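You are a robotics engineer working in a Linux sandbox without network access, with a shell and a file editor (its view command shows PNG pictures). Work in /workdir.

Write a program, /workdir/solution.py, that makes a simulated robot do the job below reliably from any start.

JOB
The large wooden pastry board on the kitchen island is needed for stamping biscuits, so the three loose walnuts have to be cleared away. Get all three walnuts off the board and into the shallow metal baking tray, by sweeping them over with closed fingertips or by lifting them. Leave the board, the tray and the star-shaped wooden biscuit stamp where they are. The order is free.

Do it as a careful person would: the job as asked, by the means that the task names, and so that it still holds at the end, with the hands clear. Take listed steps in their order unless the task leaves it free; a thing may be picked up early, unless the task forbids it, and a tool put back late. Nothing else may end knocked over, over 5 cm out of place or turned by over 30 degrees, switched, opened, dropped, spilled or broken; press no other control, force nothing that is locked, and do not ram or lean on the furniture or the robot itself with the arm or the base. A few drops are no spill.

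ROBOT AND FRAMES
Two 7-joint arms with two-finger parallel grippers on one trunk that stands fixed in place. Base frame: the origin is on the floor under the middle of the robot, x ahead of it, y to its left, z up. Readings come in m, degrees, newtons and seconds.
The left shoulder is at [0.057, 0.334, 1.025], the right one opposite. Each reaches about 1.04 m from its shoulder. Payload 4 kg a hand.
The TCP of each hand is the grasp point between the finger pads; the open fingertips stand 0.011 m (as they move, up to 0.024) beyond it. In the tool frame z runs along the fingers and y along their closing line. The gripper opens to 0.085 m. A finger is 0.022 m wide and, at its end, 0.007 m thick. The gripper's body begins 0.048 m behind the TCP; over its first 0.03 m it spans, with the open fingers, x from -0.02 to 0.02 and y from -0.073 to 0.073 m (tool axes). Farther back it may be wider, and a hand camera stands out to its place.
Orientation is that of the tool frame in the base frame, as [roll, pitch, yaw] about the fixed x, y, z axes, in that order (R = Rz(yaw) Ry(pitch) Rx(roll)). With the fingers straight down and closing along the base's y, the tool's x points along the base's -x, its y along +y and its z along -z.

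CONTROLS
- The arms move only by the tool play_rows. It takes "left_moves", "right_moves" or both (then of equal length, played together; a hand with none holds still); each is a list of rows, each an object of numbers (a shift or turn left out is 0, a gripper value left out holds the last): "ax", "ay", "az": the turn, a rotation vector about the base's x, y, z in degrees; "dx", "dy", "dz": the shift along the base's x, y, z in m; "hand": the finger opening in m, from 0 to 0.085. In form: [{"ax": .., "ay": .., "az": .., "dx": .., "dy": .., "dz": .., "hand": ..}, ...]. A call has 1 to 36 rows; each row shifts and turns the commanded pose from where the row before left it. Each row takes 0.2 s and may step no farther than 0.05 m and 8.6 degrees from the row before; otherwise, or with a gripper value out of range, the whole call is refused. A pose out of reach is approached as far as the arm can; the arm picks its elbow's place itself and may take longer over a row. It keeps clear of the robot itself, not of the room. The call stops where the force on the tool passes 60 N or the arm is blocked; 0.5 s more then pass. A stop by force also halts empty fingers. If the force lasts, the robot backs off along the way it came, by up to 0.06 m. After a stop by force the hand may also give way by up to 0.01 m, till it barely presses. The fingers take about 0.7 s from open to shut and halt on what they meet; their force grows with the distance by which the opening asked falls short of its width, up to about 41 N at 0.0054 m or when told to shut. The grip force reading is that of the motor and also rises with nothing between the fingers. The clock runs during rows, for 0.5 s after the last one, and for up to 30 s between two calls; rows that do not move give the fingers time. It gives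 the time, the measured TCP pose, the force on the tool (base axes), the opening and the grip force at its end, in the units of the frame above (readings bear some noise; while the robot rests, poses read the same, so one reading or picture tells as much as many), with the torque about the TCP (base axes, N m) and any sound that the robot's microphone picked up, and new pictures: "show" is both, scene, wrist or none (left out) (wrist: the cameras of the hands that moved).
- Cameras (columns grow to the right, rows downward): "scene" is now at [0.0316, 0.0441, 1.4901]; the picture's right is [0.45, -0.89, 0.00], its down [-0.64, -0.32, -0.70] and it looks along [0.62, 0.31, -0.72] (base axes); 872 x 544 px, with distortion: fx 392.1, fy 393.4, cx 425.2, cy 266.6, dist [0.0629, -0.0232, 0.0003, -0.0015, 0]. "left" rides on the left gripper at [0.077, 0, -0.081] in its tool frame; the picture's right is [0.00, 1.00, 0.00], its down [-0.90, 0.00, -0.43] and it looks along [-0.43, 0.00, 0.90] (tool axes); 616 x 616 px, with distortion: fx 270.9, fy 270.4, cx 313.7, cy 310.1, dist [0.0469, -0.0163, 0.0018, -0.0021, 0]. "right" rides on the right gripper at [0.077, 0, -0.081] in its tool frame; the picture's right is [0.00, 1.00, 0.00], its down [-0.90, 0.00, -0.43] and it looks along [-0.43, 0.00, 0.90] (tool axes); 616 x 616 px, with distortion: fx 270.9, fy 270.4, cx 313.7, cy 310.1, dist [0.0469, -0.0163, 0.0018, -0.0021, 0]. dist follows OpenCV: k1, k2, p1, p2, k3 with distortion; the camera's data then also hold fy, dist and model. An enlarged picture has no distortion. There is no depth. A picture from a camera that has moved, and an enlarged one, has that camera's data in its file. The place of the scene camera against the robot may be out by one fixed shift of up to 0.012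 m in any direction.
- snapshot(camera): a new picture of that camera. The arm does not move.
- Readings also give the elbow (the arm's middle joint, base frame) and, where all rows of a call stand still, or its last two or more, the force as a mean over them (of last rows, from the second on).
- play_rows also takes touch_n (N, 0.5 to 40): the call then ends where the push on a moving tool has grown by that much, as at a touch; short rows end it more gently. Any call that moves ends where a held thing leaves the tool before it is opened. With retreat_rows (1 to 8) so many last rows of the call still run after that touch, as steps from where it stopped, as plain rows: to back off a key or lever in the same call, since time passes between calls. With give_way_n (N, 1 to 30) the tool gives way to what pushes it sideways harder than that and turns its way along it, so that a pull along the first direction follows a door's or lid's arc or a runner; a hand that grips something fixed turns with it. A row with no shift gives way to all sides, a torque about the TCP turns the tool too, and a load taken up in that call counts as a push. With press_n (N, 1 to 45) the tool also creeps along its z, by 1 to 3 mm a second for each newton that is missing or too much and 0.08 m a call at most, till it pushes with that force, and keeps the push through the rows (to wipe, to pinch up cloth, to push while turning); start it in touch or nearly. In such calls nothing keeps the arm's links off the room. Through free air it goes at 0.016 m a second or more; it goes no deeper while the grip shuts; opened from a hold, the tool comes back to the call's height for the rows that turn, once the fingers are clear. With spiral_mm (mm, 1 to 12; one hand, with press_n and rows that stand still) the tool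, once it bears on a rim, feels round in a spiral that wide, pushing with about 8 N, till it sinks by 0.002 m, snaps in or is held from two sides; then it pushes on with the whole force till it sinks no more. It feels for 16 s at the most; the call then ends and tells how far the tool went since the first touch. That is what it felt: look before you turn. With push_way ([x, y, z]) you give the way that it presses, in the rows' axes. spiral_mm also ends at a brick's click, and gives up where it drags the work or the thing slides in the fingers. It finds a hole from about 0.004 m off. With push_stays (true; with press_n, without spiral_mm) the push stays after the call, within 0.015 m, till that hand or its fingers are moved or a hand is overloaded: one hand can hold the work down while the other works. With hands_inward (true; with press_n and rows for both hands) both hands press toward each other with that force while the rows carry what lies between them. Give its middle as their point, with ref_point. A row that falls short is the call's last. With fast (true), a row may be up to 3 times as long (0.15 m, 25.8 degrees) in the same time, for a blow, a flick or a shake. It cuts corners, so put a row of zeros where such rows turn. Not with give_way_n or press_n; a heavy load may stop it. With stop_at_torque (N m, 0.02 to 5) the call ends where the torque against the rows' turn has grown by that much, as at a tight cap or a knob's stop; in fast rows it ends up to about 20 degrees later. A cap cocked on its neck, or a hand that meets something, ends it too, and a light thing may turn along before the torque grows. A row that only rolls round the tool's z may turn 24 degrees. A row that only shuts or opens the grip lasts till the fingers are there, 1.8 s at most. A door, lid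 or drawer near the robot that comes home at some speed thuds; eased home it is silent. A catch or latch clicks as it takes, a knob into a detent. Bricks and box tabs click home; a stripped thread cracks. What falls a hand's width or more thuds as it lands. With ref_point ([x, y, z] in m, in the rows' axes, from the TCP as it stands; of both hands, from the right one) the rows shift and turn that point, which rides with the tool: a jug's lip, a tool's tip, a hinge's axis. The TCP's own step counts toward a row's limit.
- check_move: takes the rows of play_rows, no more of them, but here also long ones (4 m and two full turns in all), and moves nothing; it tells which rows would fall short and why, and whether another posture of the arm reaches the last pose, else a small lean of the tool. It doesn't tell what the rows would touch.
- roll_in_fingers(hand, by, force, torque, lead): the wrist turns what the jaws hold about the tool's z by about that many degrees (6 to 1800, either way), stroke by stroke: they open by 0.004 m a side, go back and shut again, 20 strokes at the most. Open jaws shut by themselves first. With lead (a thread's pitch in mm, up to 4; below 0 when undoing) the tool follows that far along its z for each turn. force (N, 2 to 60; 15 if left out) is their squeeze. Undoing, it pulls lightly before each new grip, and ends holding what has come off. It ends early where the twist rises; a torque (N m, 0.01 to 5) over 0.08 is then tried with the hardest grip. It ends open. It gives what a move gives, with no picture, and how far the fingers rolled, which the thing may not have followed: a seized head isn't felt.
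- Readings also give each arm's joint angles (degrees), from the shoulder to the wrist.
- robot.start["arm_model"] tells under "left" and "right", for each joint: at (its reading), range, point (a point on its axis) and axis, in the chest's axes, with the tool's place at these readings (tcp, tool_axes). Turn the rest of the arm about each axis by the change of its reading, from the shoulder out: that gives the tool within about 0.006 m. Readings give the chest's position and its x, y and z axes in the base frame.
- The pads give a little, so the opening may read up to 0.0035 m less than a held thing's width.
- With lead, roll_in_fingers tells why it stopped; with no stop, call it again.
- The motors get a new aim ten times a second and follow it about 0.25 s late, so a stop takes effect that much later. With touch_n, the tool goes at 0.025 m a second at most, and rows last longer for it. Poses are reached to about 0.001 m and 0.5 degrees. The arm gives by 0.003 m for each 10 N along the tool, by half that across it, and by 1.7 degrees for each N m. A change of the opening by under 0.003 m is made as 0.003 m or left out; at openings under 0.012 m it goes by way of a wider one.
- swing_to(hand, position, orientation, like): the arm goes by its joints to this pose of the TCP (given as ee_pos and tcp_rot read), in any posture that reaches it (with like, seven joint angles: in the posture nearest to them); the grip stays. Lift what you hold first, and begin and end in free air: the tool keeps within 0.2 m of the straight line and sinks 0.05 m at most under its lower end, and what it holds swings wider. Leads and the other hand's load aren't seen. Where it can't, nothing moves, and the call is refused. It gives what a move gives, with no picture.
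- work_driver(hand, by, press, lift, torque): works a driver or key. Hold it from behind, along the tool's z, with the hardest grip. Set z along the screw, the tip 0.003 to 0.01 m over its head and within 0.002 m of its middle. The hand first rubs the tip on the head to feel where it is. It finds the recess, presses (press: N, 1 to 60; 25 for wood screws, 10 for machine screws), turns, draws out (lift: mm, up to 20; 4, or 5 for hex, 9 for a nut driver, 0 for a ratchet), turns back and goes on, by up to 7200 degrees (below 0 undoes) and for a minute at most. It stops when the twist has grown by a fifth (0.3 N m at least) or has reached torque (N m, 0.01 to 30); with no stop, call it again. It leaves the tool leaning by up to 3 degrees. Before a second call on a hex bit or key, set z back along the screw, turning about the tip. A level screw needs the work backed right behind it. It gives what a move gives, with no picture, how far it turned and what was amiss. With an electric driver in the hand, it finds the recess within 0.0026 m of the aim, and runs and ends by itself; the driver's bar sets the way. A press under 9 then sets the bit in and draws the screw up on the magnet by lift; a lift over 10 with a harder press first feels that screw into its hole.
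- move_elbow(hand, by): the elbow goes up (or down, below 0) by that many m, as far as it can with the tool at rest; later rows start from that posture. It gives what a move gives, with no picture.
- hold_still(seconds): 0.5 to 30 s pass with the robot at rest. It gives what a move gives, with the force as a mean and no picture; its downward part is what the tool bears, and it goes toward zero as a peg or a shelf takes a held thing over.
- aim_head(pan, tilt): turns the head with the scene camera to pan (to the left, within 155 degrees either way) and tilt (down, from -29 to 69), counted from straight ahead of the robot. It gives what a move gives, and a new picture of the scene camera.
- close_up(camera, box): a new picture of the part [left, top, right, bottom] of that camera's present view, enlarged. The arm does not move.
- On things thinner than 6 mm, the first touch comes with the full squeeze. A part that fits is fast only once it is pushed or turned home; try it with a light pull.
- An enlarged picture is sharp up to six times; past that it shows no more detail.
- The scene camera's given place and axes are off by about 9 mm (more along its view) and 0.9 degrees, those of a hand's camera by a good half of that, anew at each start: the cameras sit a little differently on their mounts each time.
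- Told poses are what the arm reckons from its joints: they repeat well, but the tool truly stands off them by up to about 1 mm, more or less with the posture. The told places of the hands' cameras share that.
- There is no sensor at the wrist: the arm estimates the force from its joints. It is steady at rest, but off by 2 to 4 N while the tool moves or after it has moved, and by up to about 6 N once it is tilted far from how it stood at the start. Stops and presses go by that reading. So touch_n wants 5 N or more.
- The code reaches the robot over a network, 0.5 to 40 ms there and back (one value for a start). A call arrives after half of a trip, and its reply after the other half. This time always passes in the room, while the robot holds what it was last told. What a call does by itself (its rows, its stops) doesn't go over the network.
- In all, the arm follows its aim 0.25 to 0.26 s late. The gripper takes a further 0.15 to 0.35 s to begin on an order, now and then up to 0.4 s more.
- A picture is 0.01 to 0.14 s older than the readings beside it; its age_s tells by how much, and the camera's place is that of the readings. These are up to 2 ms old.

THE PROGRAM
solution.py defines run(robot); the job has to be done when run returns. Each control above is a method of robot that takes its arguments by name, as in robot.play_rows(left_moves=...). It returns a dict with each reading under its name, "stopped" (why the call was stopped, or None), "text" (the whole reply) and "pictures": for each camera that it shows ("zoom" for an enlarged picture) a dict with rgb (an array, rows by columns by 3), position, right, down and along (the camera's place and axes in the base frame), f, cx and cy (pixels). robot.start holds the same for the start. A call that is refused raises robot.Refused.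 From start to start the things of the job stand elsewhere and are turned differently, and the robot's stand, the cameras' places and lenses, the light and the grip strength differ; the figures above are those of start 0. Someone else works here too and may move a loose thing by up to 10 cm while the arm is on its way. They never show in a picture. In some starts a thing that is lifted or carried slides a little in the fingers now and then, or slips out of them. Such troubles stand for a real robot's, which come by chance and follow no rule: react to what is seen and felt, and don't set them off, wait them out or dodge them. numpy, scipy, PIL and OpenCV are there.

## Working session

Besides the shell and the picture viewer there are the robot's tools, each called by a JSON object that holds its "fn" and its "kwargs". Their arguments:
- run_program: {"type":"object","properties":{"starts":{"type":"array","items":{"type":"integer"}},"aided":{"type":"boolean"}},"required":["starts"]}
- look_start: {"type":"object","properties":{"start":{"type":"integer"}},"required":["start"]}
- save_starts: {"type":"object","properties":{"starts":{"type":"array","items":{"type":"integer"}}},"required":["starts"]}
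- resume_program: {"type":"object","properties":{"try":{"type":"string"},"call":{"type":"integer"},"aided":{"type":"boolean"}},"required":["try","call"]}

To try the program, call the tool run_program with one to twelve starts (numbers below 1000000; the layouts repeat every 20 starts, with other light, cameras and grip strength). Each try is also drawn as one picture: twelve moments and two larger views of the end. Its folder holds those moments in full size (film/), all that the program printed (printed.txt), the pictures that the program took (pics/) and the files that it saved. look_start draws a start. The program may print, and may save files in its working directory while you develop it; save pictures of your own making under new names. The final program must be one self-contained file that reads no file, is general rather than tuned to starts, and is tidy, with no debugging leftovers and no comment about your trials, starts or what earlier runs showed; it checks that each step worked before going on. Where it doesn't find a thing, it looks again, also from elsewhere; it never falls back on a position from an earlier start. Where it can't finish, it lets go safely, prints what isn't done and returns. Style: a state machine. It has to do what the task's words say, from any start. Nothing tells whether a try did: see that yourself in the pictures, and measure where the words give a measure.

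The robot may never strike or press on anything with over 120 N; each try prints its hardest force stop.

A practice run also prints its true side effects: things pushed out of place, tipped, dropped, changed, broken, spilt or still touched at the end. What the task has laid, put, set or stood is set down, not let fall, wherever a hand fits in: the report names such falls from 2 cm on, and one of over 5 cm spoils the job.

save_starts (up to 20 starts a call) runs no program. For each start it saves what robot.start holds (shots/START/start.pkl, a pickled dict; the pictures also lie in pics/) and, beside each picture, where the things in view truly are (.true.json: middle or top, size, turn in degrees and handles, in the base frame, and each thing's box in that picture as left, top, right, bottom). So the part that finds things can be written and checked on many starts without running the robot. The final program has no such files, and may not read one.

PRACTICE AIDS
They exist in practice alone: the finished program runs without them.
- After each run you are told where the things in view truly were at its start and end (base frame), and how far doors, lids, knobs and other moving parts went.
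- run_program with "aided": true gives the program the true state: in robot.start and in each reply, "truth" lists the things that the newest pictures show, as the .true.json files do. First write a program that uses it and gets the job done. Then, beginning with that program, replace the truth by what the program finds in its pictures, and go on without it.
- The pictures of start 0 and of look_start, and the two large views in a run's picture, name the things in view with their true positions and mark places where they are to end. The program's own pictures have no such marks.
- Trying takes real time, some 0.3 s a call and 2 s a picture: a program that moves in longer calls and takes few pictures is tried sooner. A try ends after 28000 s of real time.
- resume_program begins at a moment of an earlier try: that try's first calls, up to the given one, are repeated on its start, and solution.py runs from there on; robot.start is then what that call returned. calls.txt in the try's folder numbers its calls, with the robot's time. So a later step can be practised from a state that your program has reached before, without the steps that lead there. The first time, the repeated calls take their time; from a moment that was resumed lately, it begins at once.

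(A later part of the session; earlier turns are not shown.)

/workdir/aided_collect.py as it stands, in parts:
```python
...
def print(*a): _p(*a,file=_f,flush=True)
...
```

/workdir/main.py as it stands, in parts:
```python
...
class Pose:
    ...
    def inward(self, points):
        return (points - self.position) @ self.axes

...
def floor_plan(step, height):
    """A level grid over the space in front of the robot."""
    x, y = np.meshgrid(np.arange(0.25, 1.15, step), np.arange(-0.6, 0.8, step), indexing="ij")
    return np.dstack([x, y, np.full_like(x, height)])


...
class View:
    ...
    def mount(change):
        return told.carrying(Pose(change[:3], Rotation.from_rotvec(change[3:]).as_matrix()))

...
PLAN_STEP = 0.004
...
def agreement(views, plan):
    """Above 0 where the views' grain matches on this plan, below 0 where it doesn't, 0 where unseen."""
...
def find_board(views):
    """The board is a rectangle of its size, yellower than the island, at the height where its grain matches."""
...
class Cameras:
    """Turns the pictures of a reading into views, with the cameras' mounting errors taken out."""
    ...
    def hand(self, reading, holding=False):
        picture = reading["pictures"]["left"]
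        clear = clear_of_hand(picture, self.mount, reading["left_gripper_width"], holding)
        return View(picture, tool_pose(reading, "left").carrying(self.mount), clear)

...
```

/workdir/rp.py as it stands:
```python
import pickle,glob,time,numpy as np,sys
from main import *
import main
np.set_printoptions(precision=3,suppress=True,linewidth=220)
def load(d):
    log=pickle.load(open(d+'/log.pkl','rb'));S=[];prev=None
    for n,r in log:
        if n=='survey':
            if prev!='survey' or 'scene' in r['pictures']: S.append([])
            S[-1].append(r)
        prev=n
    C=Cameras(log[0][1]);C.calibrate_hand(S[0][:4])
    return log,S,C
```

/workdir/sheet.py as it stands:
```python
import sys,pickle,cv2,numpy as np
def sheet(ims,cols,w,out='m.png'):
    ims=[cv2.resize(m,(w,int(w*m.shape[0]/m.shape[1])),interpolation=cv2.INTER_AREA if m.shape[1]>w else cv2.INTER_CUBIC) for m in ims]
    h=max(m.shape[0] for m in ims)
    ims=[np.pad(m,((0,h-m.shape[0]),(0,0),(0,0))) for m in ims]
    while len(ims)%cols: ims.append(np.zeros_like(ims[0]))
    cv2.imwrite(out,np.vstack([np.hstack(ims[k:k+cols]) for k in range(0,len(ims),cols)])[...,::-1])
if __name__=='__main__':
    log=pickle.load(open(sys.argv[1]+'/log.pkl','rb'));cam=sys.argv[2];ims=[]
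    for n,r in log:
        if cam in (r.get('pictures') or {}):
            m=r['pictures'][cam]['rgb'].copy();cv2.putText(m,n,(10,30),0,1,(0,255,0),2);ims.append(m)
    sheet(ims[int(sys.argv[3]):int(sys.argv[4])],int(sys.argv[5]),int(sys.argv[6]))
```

```bash
cd /workdir && grep -v "play_rows" runs/006_start214/trace.txt | cut -c1-220 | head -40; cat > v7.py <<'EOF'
from rp import *
from sheet import sheet
log,S,C=load(sys.argv[1])
print(C.calibrated,Cameras(log[0][1]).mount.inward(C.mount.position)*1e3)
R=S[0]
for k in sorted({4,len(R)}):
    V=[C.hand(r) for r in R[:k]]
    hs=np.arange(0.90, 1.0, 0.004)
    m=np.array([agreement(V, floor_plan(PLAN_STEP, h)) for h in hs])
    print(np.maximum(ndimage.uniform_filter(m, (1, 15, 15)), 0).mean(axis=(1, 2))*100)
    b=find_board(V);print(b)
sheet([r['pictures']['left']['rgb'] for r in R[:4]],2,616)
EOF
python v7.py runs/006_start214
```

```text
prepare
    2 swing_to 9.1 [0.5002, 0.4105, 1.2597] [179.9, -21.0, -10.0] F [-1.4, 0.9, -0.8] w 0.0852 0.0 None 
    3 aim_head 10.3 [0.5003, 0.4102, 1.2597] [179.9, -21.0, -10.1] F [-1.1, 1.0, -0.6] w 0.0852 0.0 None 
survey
      board [0.702 0.34  0.932] 90.0 tray [0.786 0.176 0.922] 3.0 stamp [0.65  0.324 0.987] nuts False True
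choose
survey
      board [0.702 0.34  0.931] 90.0 tray [0.786 0.176 0.921] 3.0 stamp [0.65  0.324 0.986] nuts False True
choose
survey
      board [0.702 0.34  0.932] 90.0 tray [0.786 0.176 0.922] 3.0 stamp [0.65  0.324 0.987] nuts False True
choose
survey
      board [0.702 0.34  0.932] 90.0 tray [0.786 0.176 0.922] 3.0 stamp [0.65  0.324 0.987] nuts [ 0.66  -0.07   0.941] False True
choose
      nut [ 0.6602 -0.0705  0.9414] cost 0.33 z [ 0.35 -0.24 -0.91] y [-0.56 -0.83  0.  ] 0.065
approach
      nut [ 0.6602 -0.0705  0.9414] cost 0.33 z [ 0.35 -0.24 -0.91] y [-0.56 -0.83  0.  ] 0.065
withdraw
survey
      board [0.702 0.34  0.933] 90.0 tray [0.786 0.176 0.923] 3.0 stamp [0.654 0.324 0.988] nuts [ 0.661 -0.07   0.946] False True
choose
      nut [ 0.6607 -0.07    0.9461] cost 0.33 z [ 0.35 -0.24 -0.91] y [-0.56 -0.83  0.  ] 0.065
approach
      nut [ 0.6607 -0.07    0.9461] cost 0.33 z [ 0.35 -0.24 -0.91] y [-0.56 -0.83  0.  ] 0.065
withdraw
survey
      board [0.702 0.34  0.931] 90.0 tray [0.79  0.176 0.921] 3.0 stamp [0.65  0.324 0.986] nuts False True
choose
      nut [ 0.6607 -0.07    0.9461] cost 0.33 z [ 0.35 -0.24 -0.91] y [-0.56 -0.83  0.  ] 0.065
survey
      board [0.702 0.34  0.932] 90.0 tray [0.79  0.176 0.922] 3.0 stamp [0.65  0.324 0.987] nuts False True
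choose
      nut [ 0.6607 -0.07    0.9461] cost 0.33 z [ 0.35 -0.24 -0.91] y [-0.56 -0.83  0.  ] 0.065
survey
      board [0.702 0.34  0.932] 90.0 tray [0.79  0.176 0.922] 3.0 stamp [0.65  0.324 0.987] nuts False True
choose
      nut [ 0.6607 -0.07    0.9461] cost 0.33 z [ 0.35 -0.24 -0.91] y [-0.56 -0.83  0.  ] 0.065
survey
      board [0.702 0.34  0.932] 90.0 tray [0.79  0.176 0.922] 3.0 stamp [0.654 0.324 0.987] nuts False True
True [-2.375  2.223 -8.767]
[2.376 2.8   3.262 3.754 4.168 4.938 5.398 5.775 5.83  5.721 5.448 5.141 4.761 4.435 4.045 4.323 4.646 5.036 4.45  3.475 2.437 1.761 1.435 1.258 1.063]
Block(top=array([0.702, 0.336, 0.936]), yaw=np.float64(90.0), size=array([0.55, 0.49]))
[0.348 0.658 1.053 1.87  3.054 4.64  6.272 7.333 7.583 7.064 6.139 5.29  4.623 3.817 3.778 4.412 4.625 4.315 3.302 2.179 1.398 0.883 0.597 0.439 0.305]
Block(top=array([0.702, 0.34 , 0.932]), yaw=np.float64(90.0), size=array([0.55, 0.49]))
```

View /workdir/m.png

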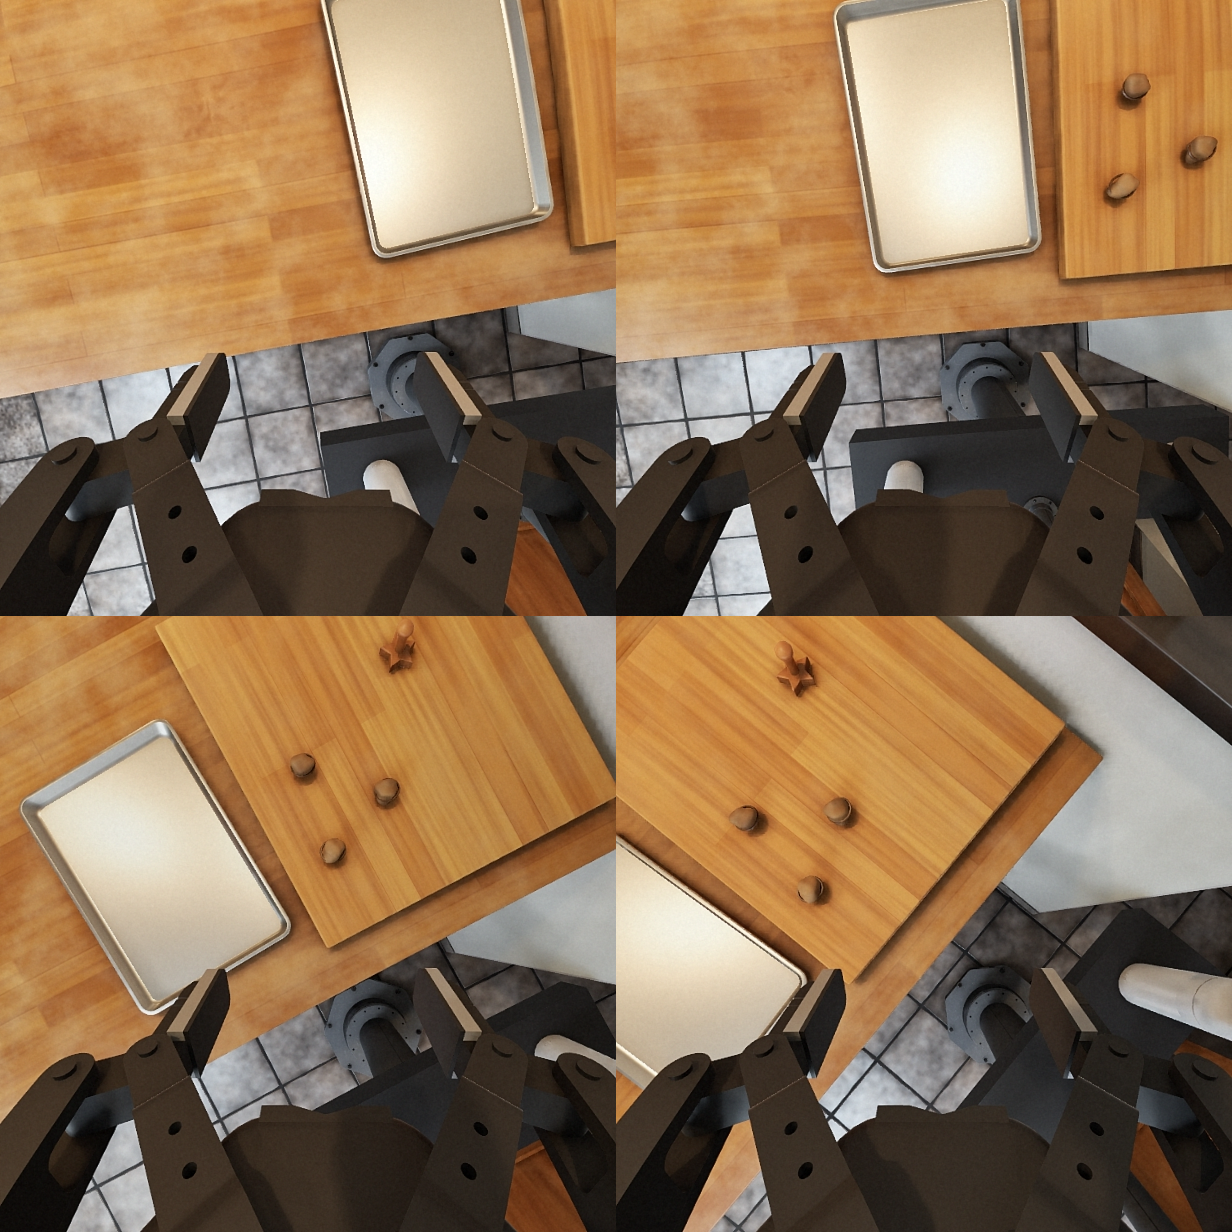

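```bash
cd /workdir && wc -l main.py && sed -n 1,420p main.py
```

```text
881 main.py
"""Lift the three walnuts off the pastry board and set them down in the baking tray.

The left arm does the work. Before and after each walnut its hand camera looks over the island from
several places, and the board, the tray, the stamp and the walnuts are measured anew.
"""
from dataclasses import dataclass, replace
from enum import Enum, auto
from itertools import combinations, product

import cv2
import numpy as np
from scipy import ndimage, optimize
from scipy.spatial.transform import Rotation

# The things of the job (m).
NUT_COUNT = 3
NUT_RADIUS = 0.015
NUT_WIDTHS = (0.024, 0.042)
BOARD_SIZE = np.array([0.55, 0.49])
BOARD_THICKNESS = 0.028
TRAY_SIZE = np.array([0.39, 0.27])
TRAY_HEIGHT = 0.018
TRAY_FLOOR = 0.004
STAMP_HEIGHT = 0.055

# The robot (m).
UP = np.array([0.0, 0.0, 1.0])
SHOULDER = np.array([0.057, 0.334, 1.025])
HAND_LENGTH = 0.309
WRIST_REACH = 0.71
PAD_HALF_WIDTH = 0.011
FULLY_OPEN = 0.085
RIGHT_HAND_PARK = np.array([0.25, -0.28, 1.22])
ELBOW_UP = [5, 15, 0, 60, 0, 80, 0]

# Where the hand looks from: place of the TCP, bearing and tilt.
LOOKOUTS = [([0.50, 0.41, 1.26], -10, 21), ([0.50, 0.22, 1.28], -5, 20),
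            ([0.54, 0.02, 1.26], -28, 26), ([0.47, -0.11, 1.24], -50, 26)]
MORE_LOOKOUTS = [([0.62, -0.02, 1.22], -45, 30), ([0.70, 0.16, 1.22], -8, 30), ([0.64, 0.42, 1.23], 10, 25),
                 ([0.40, 0.36, 1.26], 5, 15), ([0.38, 0.07, 1.26], -28, 18)]

# How the job is done.
STANDOFF = 0.075
TIP_CLEARANCE = 0.003
CARRY_HEIGHTS = (0.015, 0.04, 0.06)
LIKELY_NUT, SURE_NUT = 0.16, 0.2
MAX_SURVEYS = 14
MAX_CARRIES = 5


# ---------------------------------------------------------------- geometry

def unit(vector):
    return vector / np.linalg.norm(vector)


def level_distance(points, other):
    return np.linalg.norm((points - other)[..., :2], axis=-1)


def turn_about_vertical(degrees):
    return Rotation.from_euler("z", degrees, degrees=True).as_matrix()


@dataclass
class Pose:
    """A frame: its origin, and its axes as columns."""
    position: np.ndarray
    axes: np.ndarray

    def outward(self, points):
        return self.position + points @ self.axes.T

    def inward(self, points):
        return (points - self.position) @ self.axes

    def carrying(self, other):
        return Pose(self.outward(other.position), self.axes @ other.axes)

    def shifted(self, shift):
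        return Pose(self.position + shift, self.axes)

    def backed_off(self, distance):
        return self.shifted(-distance * self.axes[:, 2])

    def way_to(self, other):
        """The shift and the rotation vector that lead to the other frame."""
        return other.position - self.position, Rotation.from_matrix(other.axes @ self.axes.T).as_rotvec()


@dataclass
class Block:
    """An upright block: the middle of its top, its turn in degrees and its two side lengths."""
    top: np.ndarray
    yaw: float
    size: np.ndarray

    def distance(self, points):
        """Distance from the outline as seen from above; below 0 inside."""
        beyond = np.abs(Pose(self.top, turn_about_vertical(self.yaw)).inward(points)[..., :2]) - self.size / 2
        return np.linalg.norm(np.maximum(beyond, 0), axis=-1) + np.minimum(beyond.max(axis=-1), 0)

    def clearance(self, points):
        return np.maximum(self.distance(points), points[..., 2] - self.top[2]).min()


@dataclass
class Ray:
    origin: np.ndarray
    direction: np.ndarray

    def distance(self, point):
        return np.linalg.norm(np.cross(point - self.origin, self.direction))

    def at_height(self, height):
        return self.origin + self.direction * (height - self.origin[2]) / self.direction[2]


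def meeting_point(rays):
    across = [np.eye(3) - np.outer(ray.direction, ray.direction) for ray in rays]
    return np.linalg.lstsq(sum(across), sum(part @ ray.origin for part, ray in zip(across, rays)), rcond=None)[0]


def floor_plan(step, height):
    """A level grid over the space in front of the robot."""
    x, y = np.meshgrid(np.arange(0.25, 1.15, step), np.arange(-0.6, 0.8, step), indexing="ij")
    return np.dstack([x, y, np.full_like(x, height)])


# ---------------------------------------------------------------- the hand's shape

def attitude(bearing, tilt, roll=0):
    """Tool axes with the fingers tilted from straight down toward a bearing, the camera on the far side."""
    return Rotation.from_euler("ZYZ", [bearing, 180 - tilt, 180 + roll], degrees=True).as_matrix()


def tip_depth(opening):
    """How far the fingertips stand beyond the TCP at this opening."""
    return 0.024 - 0.013 * (opening / FULLY_OPEN) ** 2.3


def hand_shape(opening):
    """Points of the hand in the tool frame, with the fingers anywhere between a walnut and this opening."""
    fingers = [(x, side * (width / 2 + thickness), tip_depth(width) - back)
               for width, back in product((2 * NUT_RADIUS, opening), np.arange(0, 0.06, 0.008))
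               for x, side, thickness in product((-PAD_HALF_WIDTH, 0, PAD_HALF_WIDTH), (-1, 1),
                                                 (0, 0.007 + 0.4 * back))]
    knuckles = product((-0.02, 0.02), np.linspace(-0.073, 0.073, 7), (-0.048, -0.078))
    wrist = [(0.04 * np.cos(angle), 0.04 * np.sin(angle), -back)
             for angle, back in product(np.radians(np.arange(0, 360, 45)), np.arange(0.08, 0.17, 0.02))]
    return np.array([*fingers, *knuckles, *wrist])


def pad_outline(opening):
    """Points on the end edge and far edge of both pads, with outward normals and edge directions."""
    tip = tip_depth(opening)
    edges = []
    for y in (-opening / 2, opening / 2):
        edges += [([x, y, tip], [0, 0, 1], [1, 0, 0]) for x in np.linspace(-0.005, 0.005, 8)]
        edges += [([-PAD_HALF_WIDTH, y, tip - back], [-1, 0, 0], [0, 0, 1])
                  for back in np.linspace(0.006, 0.03, 12)]
    return np.array(edges, float).transpose(1, 0, 2)


# ---------------------------------------------------------------- pictures

TONE, PALE, YELLOW, CLEAR = range(4)


def blur(image, sigma):
    return cv2.GaussianBlur(np.asarray(image, np.float32), (0, 0), sigma)


def blur_within(image, region, sigma):
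    return blur(image * region, sigma) / (blur(region, sigma) + 1e-6)


def sample(image, pixels):
    """Values of an image at an array of (column, row) places; 0 outside it."""
    places = np.nan_to_num(pixels, nan=-9.0).astype(np.float32).reshape(-1, 2)
    sheet = np.pad(places, ((0, -len(places) % 1024), (0, 0))).reshape(-1, 1024, 2)
    values = cv2.remap(image, sheet, None, cv2.INTER_LINEAR).reshape(-1, *image.shape[2:])
    return values[:len(places)].reshape(pixels.shape[:-1] + image.shape[2:])


def tool_pose(reading, hand):
    turn = Rotation.from_euler("xyz", reading[hand + "_tcp_rot"], degrees=True)
    return Pose(np.array(reading[hand + "_ee_pos"], float), turn.as_matrix())


def camera_pose(picture):
    axes = np.column_stack([picture["right"], picture["down"], picture["along"]])
    return Pose(np.array(picture["position"], float), Rotation.from_matrix(axes).as_matrix())


class Lens:
    def __init__(self, picture):
        self.focal = np.array([picture["f"], picture.get("fy", picture["f"])])
        self.centre = np.array([picture["cx"], picture["cy"]])
        self.distortion = np.asarray(picture.get("dist", np.zeros(5)), float)

    def project(self, points):
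        """Pixels of points given in the camera's frame; NaN where far out of view."""
        depth = np.where(points[..., 2] > 0.01, points[..., 2], np.nan)
        x, y = points[..., 0] / depth, points[..., 1] / depth
        k1, k2, p1, p2, k3 = self.distortion
        r2 = x * x + y * y
        radial = np.where(r2 < 3.0, 1 + r2 * (k1 + r2 * (k2 + r2 * k3)), np.nan)
        bent = np.stack([x * radial + 2 * p1 * x * y + p2 * (r2 + 2 * x * x),
                         y * radial + 2 * p2 * x * y + p1 * (r2 + 2 * y * y)], axis=-1)
        return bent * self.focal + self.centre

    def rough_rays(self, shape):
        """The way that each pixel looks, leaving the distortion aside."""
        rows, columns = np.indices(shape)
        flat = (np.stack([columns, rows], axis=-1) - self.centre) / self.focal
        return np.dstack([flat, np.ones(shape)])


class View:
    """A picture as layers: log brightness, log of blue over red, and yellow as against red."""

    def __init__(self, picture, camera, clear=True):
        self.camera = camera
        self.lens = Lens(picture)
        rgb = picture["rgb"].astype(np.float32)
        red, green, blue = np.log(rgb + 4).transpose(2, 0, 1)
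        self.layers = np.dstack([np.log(rgb.mean(axis=2) + 10), blue - red, green - 0.6 * red - 0.4 * blue,
                                 np.broadcast_to(clear, red.shape)]).astype(np.float32)

    def at(self, points):
        """The layers at points in the room, and which of the points are in sight."""
        values = sample(self.layers, self.lens.project(self.camera.inward(points)))
        return values[..., :CLEAR], values[..., CLEAR] > 0.99


def clear_of_hand(picture, mount, opening, holding):
    """Which pixels of the hand camera see past the gripper and its load."""
    rays = Lens(picture).rough_rays(picture["rgb"].shape[:2]) @ mount.axes.T
    hidden = np.zeros(rays.shape[:2], bool)
    for x in np.linspace(-0.012, 0.012, 7):
        length = (x - mount.position[0]) / np.minimum(rays[..., 0], -1e-6)
        beyond_pad = np.abs(mount.position[1] + length * rays[..., 1]) - opening / 2
        behind_tip = tip_depth(opening) - mount.position[2] - length * rays[..., 2]
        finger = (behind_tip > -0.002) & (beyond_pad > -0.002) & (beyond_pad < 0.01 + 0.6 * behind_tip)
        linkage = (behind_tip > 0.025) & (beyond_pad > -0.002) | (behind_tip > 0.045)
        load = holding & (behind_tip > -0.02) & (beyond_pad < 0.005)
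        hidden |= finger | linkage | load
    return ~hidden


def calibrate_mount(pictures, told):
    """The hand camera's true pose in the tool frame, from where the open pads show; None if unclear.

    The black pads stand still in all the pictures, so the brightest value of each pixel sets them off.
    """
    lens = Lens(pictures[0])
    image = np.max([picture["rgb"].max(axis=2) for picture in pictures], axis=0)
    points, outward, along = pad_outline(FULLY_OPEN)

    def mount(change):
        return told.carrying(Pose(change[:3], Rotation.from_rotvec(change[3:]).as_matrix()))

    across = np.arange(-0.012, 0.0121, 0.001)
    shifts = np.array(list(product(across, across, np.arange(-0.03, 0.04, 0.001))))
    tone = np.log(blur(image, 1.5) + 30)
    outside, inside = (sample(tone, lens.project(told.inward(points + side * outward) - shifts[:, None]))
                       for side in (0.002, -0.002))
    change = np.r_[shifts[np.minimum(outside - inside, 0.6).mean(axis=1).argmax()], np.zeros(3)]

    steps = np.arange(-4, 4.01, 0.25)
    for _ in range(2):
        pixels, ahead, beside = (lens.project(mount(change).inward(points + 0.001 * way))
                                 for way in (0, along, outward))
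        normals = (ahead - pixels)[:, ::-1] * [1, -1]
        normals /= np.linalg.norm(normals, axis=1, keepdims=True)
        normals *= np.sign(((beside - pixels) * normals).sum(axis=1, keepdims=True))
        profiles = sample(blur(image, 0.8), pixels[:, None] + steps[:, None] * normals[:, None])
        rise = np.maximum(np.diff(profiles), 0) ** 3 + 1e-9
        edges = pixels + normals * (rise @ (steps[1:] + steps[:-1]) / 2 / rise.sum(axis=1))[:, None]

        def misses(change):
            off_edge = ((lens.project(mount(change).inward(points)) - edges) * normals).sum(axis=1)
            return np.r_[off_edge, 100 * change[3:]]

        fit = optimize.least_squares(misses, change, loss="soft_l1", f_scale=0.3, x_scale=0.001)
        change = fit.x
    on_edge = (np.abs(fit.fun[:-3]) < 1) & (profiles[:, -1] - profiles[:, 0] > 20)
    return mount(change) if on_edge.reshape(2, -1).mean(axis=1).min() > 0.75 else None


# ---------------------------------------------------------------- board, tray and stamp

PLAN_STEP = 0.004
BOARD_MIX = np.array([3.0, -2.0, 30.0])
TRAY_MIX = np.array([0.0, 4.0, 0.0])


def agreement(views, plan):
    """Above 0 where the views' grain matches on this plan, below 0 where it doesn't, 0 where unseen."""
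    grains, regions = [], []
    for view in views:
        layers, seen = view.at(plan)
        regions.append(cv2.erode(np.float32(seen), np.ones((9, 9))))
        grain = blur(layers[..., TONE], 0.7) - blur(layers[..., TONE], 2.5)
        grains.append(regions[-1] * grain / np.sqrt(blur(grain ** 2, 4) + 1e-5))
    pairs = sum(a * b for a, b in combinations(regions, 2))
    return (sum(a * b for a, b in combinations(grains, 2)) - 0.25 * pairs) / np.maximum(pairs, 1)


def edge_evidence(views, plan, mix):
    """A map whose sum over an area tells how much this mix of the layers falls across its outline."""
    slope, count = 0, 0
    for view in views:
        layers, seen = view.at(plan)
        seen = ndimage.binary_erosion(seen, iterations=3)
        gradient = np.array(np.gradient(blur(layers @ mix, 0.7)))
        slope += seen * gradient / np.maximum(np.linalg.norm(gradient, axis=0), 1)
        count += seen
    slope /= np.maximum(count, 1)
    return -np.gradient(slope[0], axis=0) - np.gradient(slope[1], axis=1)


def place_block(evidence, plan, size, near=None):
    """The rectangle of this size that covers the most evidence, sooner near a given place; None if unclear."""
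    reach = int(np.linalg.norm(size) / 2 / PLAN_STEP) + 1
    window = PLAN_STEP * np.mgrid[-reach:reach + 1, -reach:reach + 1, :1][..., 0].transpose(1, 2, 0)
    per_outline_cell = np.float32(evidence * PLAN_STEP / (2 * size.sum()))
    doubt = 0 if near is None else 0.6 * level_distance(plan, near)
    best, most = None, 0.2
    for yaw in np.arange(0, 180, 1.5):
        cover = np.clip(0.5 - Block(np.zeros(3), yaw, size).distance(window) / PLAN_STEP, 0, 1)
        score = cv2.filter2D(per_outline_cell, -1, np.float32(cover), borderType=cv2.BORDER_CONSTANT) - doubt
        if score.max() > most:
            best, most = Block(plan.reshape(-1, 3)[score.argmax()], yaw, size), score.max()
    return best


def find_board(views):
    """The board is a rectangle of its size, yellower than the island, at the height where its grain matches."""
    spacing = 0.004
    heights = np.arange(0.86, 1.06, spacing)
    matches = np.array([agreement(views, floor_plan(PLAN_STEP, height)) for height in heights])
    support = np.maximum(ndimage.uniform_filter(matches, (1, 15, 15)), 0).mean(axis=(1, 2))
    level = heights[support.argmax()]
    for _ in range(2):
        plan = floor_plan(PLAN_STEP, level)
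        board = place_block(edge_evidence(views, plan, BOARD_MIX) + 0.01 * agreement(views, plan), plan, BOARD_SIZE)
        if board is None:
            return None
        support = matches[:, board.distance(plan) < -0.04].mean(axis=1)
        best = support[1:-1].argmax() + 1
        below, peak, above = support[best - 1:best + 2]
        if peak <= max(below, above, 0):
            return None
        level = heights[best] + spacing / 2 * (below - above) / (below - 2 * peak + above)
    return replace(board, top=np.r_[board.top[:2], level])


def woodiness(view, plan):
    """From 0 where the plan is grey or unseen to 1 where it has the colour of wood, and where it is seen."""
    layers, seen = view.at(plan)
    pale = blur(layers[..., PALE], 1)
    wood = min(np.percentile(pale[seen], 15), -0.9)
    return seen * np.clip((pale / wood - 0.55) / 0.2, 0, 1), seen


def find_tray(views, board, near=None):
    """The tray is a rectangle of its size that is paler than the wood around it."""
    plan = floor_plan(PLAN_STEP, board.top[2] - BOARD_THICKNESS + TRAY_HEIGHT)
    wood, count = np.sum([woodiness(view, plan) for view in views], axis=0)
    evidence = edge_evidence(views, plan, TRAY_MIX) - 0.03 * wood / np.maximum(count, 1)
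    return place_block(evidence, plan, TRAY_SIZE, near)


def find_stamp(views, board, nuts):
    """The stamp is the reddest spot on the board."""
    plan = floor_plan(PLAN_STEP, board.top[2] + 0.01)
    redness, count = 0, 0
    for view in views:
        layers, seen = view.at(plan)
        redness += seen * (blur_within(layers[..., YELLOW], seen, 12) - blur_within(layers[..., YELLOW], seen, 2.5))
        count += seen
    redness *= (board.distance(plan) < -0.04) / np.maximum(count, 1)
    for nut in nuts:
        redness *= level_distance(plan, nut) > 0.035
    if redness.max() < 0.025:
        return None
    x, y, _ = plan.reshape(-1, 3)[redness.argmax()]
    return Block(np.array([x, y, board.top[2] + STAMP_HEIGHT]), 0, np.array([0.07, 0.07]))


# ---------------------------------------------------------------- walnuts

RING_ANGLES = np.radians(np.arange(0, 360, 10))
RING_WAYS = np.column_stack([np.cos(RING_ANGLES), np.sin(RING_ANGLES)])
RINGS_MM = np.array([np.round((radius + oval * np.cos(2 * RING_ANGLES - turn))[:, None] * RING_WAYS)
                     for radius, oval, turn in product((15, 16, 17), (0.8, 1.8), np.radians(np.arange(0, 360, 45)))],
                    int)


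@dataclass
class Sighting(Ray):
    """The ray to a round thing, how strong its outline is, and how far its colour is from a walnut's."""
    outline: float
    off_colour: float

    @property
    def score(self):
        return self.outline - 0.5 * self.off_colour


def dark_spots(view, height):
    """Places at this height that are darker than what lies on most sides of them."""
    plan = floor_plan(0.003, height)
    layers, seen = view.at(plan)
    tone = blur_within(layers[..., TONE], seen, 2.5)
    sides = [np.roll(tone, np.round(10 * way).astype(int), axis=(0, 1)) for way in RING_WAYS[::3]]
    contrast = np.sort(sides, axis=0)[5] - ndimage.uniform_filter(tone, 5)
    contrast *= ndimage.binary_erosion(seen, iterations=3)
```

```bash
cd /workdir && sed -n 420,881p main.py
```

```text
    contrast *= ndimage.binary_erosion(seen, iterations=3)
    return plan[(contrast == ndimage.maximum_filter(contrast, 9)) & (contrast > 0.05)]


def sight_nut(view, guess):
    """The best walnut-sized ring of dark seams and colour edges within 22 mm of a point."""
    sight = unit(guess - view.camera.position)
    across = unit(np.cross(sight, [1.0, 0.0, 0.0]))
    millimetre = 0.001 * np.array([across, np.cross(sight, across)])
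    half, search = 44, 22
    grid = np.dstack(np.meshgrid(*2 * [np.arange(-half, half + 1)]))
    patch, seen = view.at(guess + grid @ millimetre)
    smooth = np.where(seen[..., None], blur(patch, 0.7), np.float32(np.nan))
    inside, outside = (sample(smooth, half + grid + side * RING_WAYS[:, None, None]) for side in (-2.5, 2.5))
    step_out, step_in = outside[..., TONE] - smooth[..., TONE], inside[..., TONE] - smooth[..., TONE]
    seam = np.clip(step_out + np.minimum(step_in, step_out), -0.1, 0.25)
    edge = np.nan_to_num(seam + np.minimum(np.abs(inside[..., PALE] - outside[..., PALE]), 0.2))
    windows = np.lib.stride_tricks.sliding_window_view(edge, 2 * [2 * search + 1], axis=(1, 2))
    corners = RINGS_MM + half - search
    rings = windows[np.arange(len(RING_ANGLES)), corners[..., 1], corners[..., 0]]
    shape, row, column = np.unravel_index(rings.mean(axis=1).argmax(), rings[:, 0].shape)
    centre = np.array([column, row]) - search
    weaker_parts = np.sort(rings[shape, :, row, column])[:27]
    shell = np.median(patch[np.linalg.norm(grid - centre, axis=2) < 11, PALE])
    return Sighting(view.camera.position, unit(guess + centre @ millimetre - view.camera.position),
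                    weaker_parts.mean(), max(abs(shell + 0.92) - 0.2, 0))


def resting_height(point, board, tray):
    """The height of a walnut's middle on whatever lies under this point."""
    if board.distance(point) < 0.01 and point[2] > board.top[2]:
        return board.top[2] + NUT_RADIUS
    return board.top[2] - BOARD_THICKNESS + TRAY_FLOOR * (tray.distance(point) < 0) + NUT_RADIUS


def find_nuts(views, board, tray):
    """Scores and middles of the walnuts that two views agree on, the surest first."""
    level = board.top[2]
    sightings = [[sight_nut(view, spot) for spot in dark_spots(view, level)] for view in views]
    sightings = [[sighting for sighting in group if sighting.score > 0.06] for group in sightings]
    pairs = [pair for groups in combinations(sightings, 2) for pair in product(*groups)]
    found = []
    for first, second in sorted(pairs, key=lambda pair: -pair[0].score - pair[1].score):
        score = (first.score + second.score) / 2
        if score < LIKELY_NUT:
            break
        point = meeting_point([first, second])
        if first.distance(point) > 0.004 or abs(point[2] - level) > 0.03:
            continue
        if any(max(first.distance(nut), second.distance(nut)) < 0.024 for _, nut in found):
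            continue
        rays = [ray for group in sightings for ray in group if ray.distance(point) < 0.006]
        point = meeting_point(rays)
        height = resting_height(point, board, tray)
        if abs(point[2] - height) < 0.012:
            point = np.mean([ray.at_height(height) for ray in rays], axis=0)
        found.append((score, point))
    return found


@dataclass
class Scene:
    board: Block
    tray: Block
    stamp: Block | None
    nuts: list
    complete: bool

    def in_tray(self, nut):
        return self.tray.distance(nut) < -0.018 and nut[2] < self.tray.top[2] + NUT_RADIUS

    def obstacles(self, nut):
        """What the hand has to keep clear of when it handles this walnut."""
        blocks = [Block(other + 0.017 * UP, 0, np.array([0.04, 0.04])) for other in self.nuts if other is not nut]
        blocks += [block for block in (self.board, self.tray, self.stamp) if block is not None]
        return [block for block in blocks if block.top[2] > nut[2] - NUT_RADIUS + TIP_CLEARANCE]


def read_scene(views):
    """What the views show; None without the board and the tray."""
    board = find_board(views)
    tray = board and find_tray(views, board)
    if tray is None:
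        return None
    found = find_nuts(views, board, tray)
    nuts = [nut for _, nut in found[:NUT_COUNT]]
    stamp = find_stamp(views, board, nuts)
    sure = sum(score > SURE_NUT for score, _ in found)
    return Scene(board, tray, stamp, nuts, complete=sure == NUT_COUNT and stamp is not None)


# ---------------------------------------------------------------- planning

@dataclass
class Grasp:
    nut: np.ndarray
    pose: Pose
    opening: float
    cost: float

    def holding_at(self, place):
        """The tool's pose with the walnut at this place, turned about the vertical to point away from the arm."""
        fingers = self.pose.axes[:, 2]
        turn = turn_about_vertical(bearing_of(place - SHOULDER) - bearing_of(fingers))
        return Pose(place + turn @ (self.pose.position - self.nut), turn @ self.pose.axes)


def bearing_of(vector):
    return np.degrees(np.arctan2(vector[1], vector[0]))


def overreach(pose):
    """By how much the wrist is out of reach at this pose, a little above it or backed off from it."""
    wrists = [pose.backed_off(HAND_LENGTH).position + 0.04 * UP, pose.backed_off(HAND_LENGTH + STANDOFF).position]
    return np.linalg.norm(wrists - SHOULDER, axis=1).max() - WRIST_REACH


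def clearance(points, obstacles):
    return min((block.clearance(points) for block in obstacles), default=np.inf)


def plan_grasp(nut, scene):
    """The plainest grasp that is within reach here and at the tray and keeps clear of other things."""
    def awkwardness(style):
        swerve, tilt, roll, opening = style
        return (abs(swerve) + abs(tilt - 15) + abs(roll)) / 30 + 40 * (0.065 - opening)

    shapes = {opening: hand_shape(opening) for opening in (0.065, 0.05)}
    styles = product(range(-90, 91, 15), range(5, 66, 5), range(-90, 91, 15), shapes)
    obstacles = scene.obstacles(nut)
    far_in_tray = scene.tray.top + 0.06 * unit(scene.tray.top - SHOULDER)
    best = None
    for style in sorted(styles, key=awkwardness):
        if best and awkwardness(style) >= best.cost:
            break
        swerve, tilt, roll, opening = style
        pose = Pose(nut, attitude(bearing_of(nut - SHOULDER) + swerve, tilt, roll)).backed_off(0.012)
        lift = nut[2] - NUT_RADIUS + TIP_CLEARANCE - pose.outward(shapes[opening])[:, 2].min()
        grasp = Grasp(nut, pose.shifted(lift * UP), opening, awkwardness(style))
        if lift > 0.009 or max(overreach(grasp.pose), overreach(grasp.holding_at(far_in_tray))) > 0:
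            continue
        gap = clearance(grasp.pose.outward(shapes[opening]), obstacles)
        grasp.cost += 1000 * max(0.008 - gap, 0)
        if gap > -0.004 and (best is None or grasp.cost < best.cost):
            best = grasp
    return best


def plan_spot(grasp, scene, bad_spots):
    """A free place for the walnut's middle near the middle of the tray.

    The side toward the robot is shunned, since the tray may overhang the island there.
    """
    middle = scene.tray.top + (TRAY_FLOOR + NUT_RADIUS - TRAY_HEIGHT) * UP
    taken = [nut for nut in scene.nuts if nut is not grasp.nut] + bad_spots

    def cost(spot):
        crowding = sum(max(0.08 - level_distance(spot, place), 0) for place in taken)
        near_rim = max(scene.tray.distance(spot) + 0.065, 0)
        too_far = max(overreach(grasp.holding_at(spot)), 0)
        return level_distance(spot, middle) + 3 * max(middle[0] - spot[0], 0) + 6 * (crowding + near_rim + too_far)

    offsets = np.arange(-0.13, 0.131, 0.01)
    return min((middle + [x, y, 0] for x, y in product(offsets, offsets)), key=cost)


def plan_carry(grasp, start, spot, scene):
    """The two ends of the lowest level way from this pose to above the spot that passes other things."""
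    load = grasp.pose.inward(grasp.nut + NUT_RADIUS * np.r_[np.eye(3), -np.eye(3)])
    shape = np.r_[hand_shape(2 * NUT_RADIUS), load]
    obstacles = scene.obstacles(grasp.nut)
    for height in CARRY_HEIGHTS:
        end = grasp.holding_at(np.r_[spot[:2], scene.board.top[2] + height + NUT_RADIUS])
        begin = start.shifted((end.position[2] - start.position[2]) * UP)
        shift, turn = begin.way_to(end)
        way = [Pose(begin.position + part * shift, Rotation.from_rotvec(part * turn).as_matrix() @ begin.axes)
               for part in np.linspace(0, 1, 40)]
        if clearance(np.array([pose.outward(shape) for pose in way]), obstacles) > 0.004:
            break
    return begin, end


# ---------------------------------------------------------------- the arms

class Arm:
    def __init__(self, robot, hand):
        self.robot = robot
        self.hand = hand
        self.reading = robot.start

    @property
    def pose(self):
        return tool_pose(self.reading, self.hand)

    @property
    def opening(self):
        return self.reading[self.hand + "_gripper_width"]

    @property
    def stopped(self):
        return self.reading["stopped"] is not None

    def is_at(self, goal):
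        shift, turn = self.pose.way_to(goal)
        return np.linalg.norm(shift) < 0.005 and np.linalg.norm(turn) < np.radians(4)

    def play(self, rows, **options):
        self.reading = self.robot.play_rows(**{self.hand + "_moves": rows}, **options)

    def set_fingers(self, opening):
        self.play([{"hand": float(opening)}])

    def move(self, goal, step=0.03, opening=None, **options):
        """Go straight to a pose with a soft start and end; tells whether the tool got there."""
        shift, turn = self.pose.way_to(goal)
        turn = np.degrees(turn)
        count = int(min(max(np.linalg.norm(shift) / step, np.linalg.norm(turn) / 7), 31))
        shares = np.r_[0.4, np.ones(count), 0.4, 0.2, 0]
        fingers = {} if opening is None else {"hand": float(opening)}
        self.play([dict(zip(("dx", "dy", "dz", "ax", "ay", "az"), (share * np.r_[shift, turn]).tolist()), **fingers)
                   for share in shares / shares.sum()], **options)
        return not self.stopped and self.is_at(goal)

    def swing(self, goal):
        """Go to a pose by the joints, elbow up; tells whether the tool got there."""
        angles = Rotation.from_matrix(goal.axes).as_euler("xyz", degrees=True)
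        try:
            self.reading = self.robot.swing_to(hand=self.hand, position=goal.position.tolist(),
                                               orientation=angles.tolist(), like=ELBOW_UP)
        except self.robot.Refused:
            return False
        return self.is_at(goal)


class Cameras:
    """Turns the pictures of a reading into views, with the cameras' mounting errors taken out."""

    def __init__(self, start):
        tool, camera = tool_pose(start, "left"), camera_pose(start["pictures"]["left"])
        self.mount = Pose(tool.inward(camera.position), tool.axes.T @ camera.axes)
        self.calibrated = False
        self.start = start
        self.head_shift = np.zeros(3)

    def calibrate_hand(self, readings):
        pictures = [reading["pictures"]["left"] for reading in (self.start, *readings)
                    if abs(reading["left_gripper_width"] - FULLY_OPEN) < 0.001]
        if pictures and not self.calibrated:
            mount = calibrate_mount(pictures, self.mount)
            self.mount, self.calibrated = mount or self.mount, mount is not None

    def calibrate_head(self, reading, scene):
        """Shift the head camera so that it shows the tray where the hand camera saw it."""
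        tray = find_tray([self.head(reading)], scene.board, near=scene.tray.top)
        if tray and level_distance(tray.top, scene.tray.top) < 0.06:
            self.head_shift = self.head_shift + scene.tray.top - tray.top

    def hand(self, reading, holding=False):
        picture = reading["pictures"]["left"]
        clear = clear_of_hand(picture, self.mount, reading["left_gripper_width"], holding)
        return View(picture, tool_pose(reading, "left").carrying(self.mount), clear)

    def head(self, reading):
        picture = reading["pictures"]["scene"]
        return View(picture, camera_pose(picture).shifted(self.head_shift))


# ---------------------------------------------------------------- the state machine

class State(Enum):
    PREPARE = auto()
    SURVEY = auto()
    CHOOSE = auto()
    APPROACH = auto()
    REACH = auto()
    GRIP = auto()
    CARRY = auto()
    CHECK_TRAY = auto()
    SET_DOWN = auto()
    RELEASE = auto()
    WITHDRAW = auto()
    GIVE_UP = auto()
    END = auto()


class Job:
    """Each state is the method of its name; it does one step, checks it and returns the next state."""

    def __init__(self, robot):
        self.robot = robot
        self.arm = Arm(robot, "left")
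        self.cameras = Cameras(robot.start)
        self.scene = None
        self.grasp = None
        self.spot = None
        self.bad_spots = []
        self.surveys = 0
        self.carries = 0
        self.trouble = None

    def run(self):
        state = State.PREPARE
        while state is not State.END:
            try:
                state = getattr(self, state.name.lower())()
            except self.robot.Refused as refusal:
                following = State.END if state is State.GIVE_UP else State.GIVE_UP
                state = self.setback(f"a move was refused ({refusal})", following)

    def setback(self, trouble, following):
        self.trouble = trouble
        print(f"Setback: {trouble}.")
        return following

    @property
    def holding(self):
        reading = self.arm.reading
        return NUT_WIDTHS[0] < self.arm.opening < NUT_WIDTHS[1] and reading["left_finger_force"] > 5

    def prepare(self):
        right = Arm(self.robot, "right")
        if not right.move(Pose(RIGHT_HAND_PARK, right.pose.axes)) and right.stopped:
            return self.setback("the right arm could not get out of the way", State.GIVE_UP)
        if not any(self.arm.swing(Pose(np.array(place), attitude(*angles))) for place, *angles in LOOKOUTS):
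            return self.setback("the left arm could not get over the island", State.GIVE_UP)
        self.arm.reading = self.robot.aim_head(pan=3, tilt=42)
        return State.SURVEY

    def survey(self):
        if self.surveys == MAX_SURVEYS:
            return State.GIVE_UP
        self.surveys += 1
        readings = []
        for lookouts in (LOOKOUTS, MORE_LOOKOUTS):
            for place, *angles in lookouts:
                self.arm.move(Pose(np.array(place), attitude(*angles)), opening=FULLY_OPEN,
                              show="wrist" if readings else "both")
                if self.arm.stopped:
                    return self.setback("the arm was stopped while looking round", State.GIVE_UP)
                readings.append(self.arm.reading)
            self.cameras.calibrate_hand(readings)
            self.scene = read_scene([self.cameras.hand(reading) for reading in readings])
            if self.scene and self.scene.complete and self.cameras.calibrated:
                break
        if self.scene is None:
            return self.setback("the board or the tray was not found", State.SURVEY)
        self.cameras.calibrate_head(readings[0], self.scene)
        return State.CHOOSE

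    def choose(self):
        scene = self.scene
        loose = [nut for nut in scene.nuts if not scene.in_tray(nut)]
        if not loose and len(scene.nuts) == NUT_COUNT:
            print("Done: all three walnuts lie in the tray.")
            return State.END
        if not loose:
            return self.setback("a walnut was not found", State.SURVEY)
        grasps = [grasp for grasp in (plan_grasp(nut, scene) for nut in loose) if grasp]
        if not grasps:
            return self.setback("a walnut lies where the fingers can't get round it", State.SURVEY)
        self.grasp = min(grasps, key=lambda grasp: level_distance(grasp.nut, scene.tray.top) + 0.02 * grasp.cost)
        self.carries, self.bad_spots = 0, []
        return State.APPROACH

    def aim_at_nut(self, tolerance):
        """Correct the grasp by the newest picture; tells whether that shows the walnut where it is expected."""
        grasp = self.grasp
        sighting = sight_nut(self.cameras.hand(self.arm.reading), grasp.nut)
        shift = sighting.at_height(grasp.nut[2]) - grasp.nut
        if sighting.outline < 0.08 or np.linalg.norm(shift) > tolerance:
            return False
        grasp.nut += shift
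        grasp.pose = grasp.pose.shifted(shift)
        return True

    def approach(self):
        standoff = self.grasp.pose.backed_off(STANDOFF)
        self.arm.move(standoff.shifted(0.04 * UP).backed_off(0.03), opening=self.grasp.opening)
        if self.arm.stopped or not self.arm.move(standoff, show="wrist"):
            return self.setback("the hand did not get over the walnut", State.WITHDRAW)
        if not self.aim_at_nut(tolerance=0.014):
            return self.setback("the walnut is not where it was seen", State.WITHDRAW)
        return State.REACH

    def reach(self):
        self.arm.move(self.grasp.pose, step=0.01, touch_n=7, show="wrist")
        if not self.arm.is_at(self.grasp.pose):
            return self.setback("the fingers did not get down round the walnut", State.WITHDRAW)
        if not self.aim_at_nut(tolerance=0.008):
            return self.setback("the walnut is not between the fingers", State.WITHDRAW)
        return State.GRIP

    def grip(self):
        self.arm.set_fingers(0.0)
        if not self.holding:
            return self.setback("the fingers did not close on the walnut", State.RELEASE)
        return State.CARRY

    def carry(self):
        if self.carries == MAX_CARRIES:
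            return State.GIVE_UP
        self.carries += 1
        self.spot = plan_spot(self.grasp, self.scene, self.bad_spots)
        lifted, over_spot = plan_carry(self.grasp, self.arm.pose, self.spot, self.scene)
        arrived = (self.arm.move(lifted, step=0.008) and self.holding
                   and self.arm.move(over_spot, step=0.02, show="both"))
        if not self.holding:
            return self.setback("the walnut left the fingers", State.WITHDRAW)
        if not arrived:
            return self.setback("the hand did not get over the tray", State.CARRY)
        return State.CHECK_TRAY

    def check_tray(self):
        scene = self.scene
        views = [self.cameras.hand(self.arm.reading, holding=True), self.cameras.head(self.arm.reading)]
        tray = find_tray(views, scene.board, near=scene.tray.top)
        if tray is None:
            return self.setback("the tray was not found under the hand", State.CARRY)
        shift = tray.top - scene.tray.top
        if np.linalg.norm(shift) < 0.02 and tray.distance(self.spot) < -0.045:
            return State.SET_DOWN
        scene.nuts = [nut + shift if scene.in_tray(nut) else nut for nut in scene.nuts]
        scene.tray = tray
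        return self.setback("the tray is not where it was seen", State.CARRY)

    def set_down(self):
        resting = self.grasp.holding_at(self.spot)
        came_close = self.arm.move(resting.shifted(0.012 * UP), step=0.004, touch_n=9)
        if came_close and self.holding:
            self.arm.move(resting.shifted(-0.016 * UP), step=0.003, touch_n=5)
        if not self.holding:
            return self.setback("the walnut left the fingers", State.WITHDRAW)
        if not (came_close and self.arm.stopped):
            self.bad_spots.append(self.spot)
            return self.setback("the walnut did not meet the floor of the tray", State.CARRY)
        return State.RELEASE

    def release(self):
        opening = min(max(self.arm.opening + 0.02, 0.05), FULLY_OPEN)
        self.arm.set_fingers(opening)
        if self.arm.opening < opening - 0.008:
            self.arm.set_fingers(opening)
        return State.WITHDRAW

    def withdraw(self):
        self.arm.move(self.arm.pose.backed_off(0.06).shifted(0.06 * UP), step=0.02)
        if self.arm.stopped:
            return self.setback("the hand could not draw back", State.GIVE_UP)
        return State.SURVEY

    def give_up(self):
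        placed = sum(self.scene.in_tray(nut) for nut in self.scene.nuts) if self.scene else 0
        print(f"Not done: {placed} of the {NUT_COUNT} walnuts were last seen in the tray; {self.trouble}.")
        if self.holding:
            self.arm.move(self.arm.pose.shifted(-0.1 * UP), step=0.004, touch_n=5)
            self.release()
            self.withdraw()
        return State.END


def run(robot):
    Job(robot).run()
```

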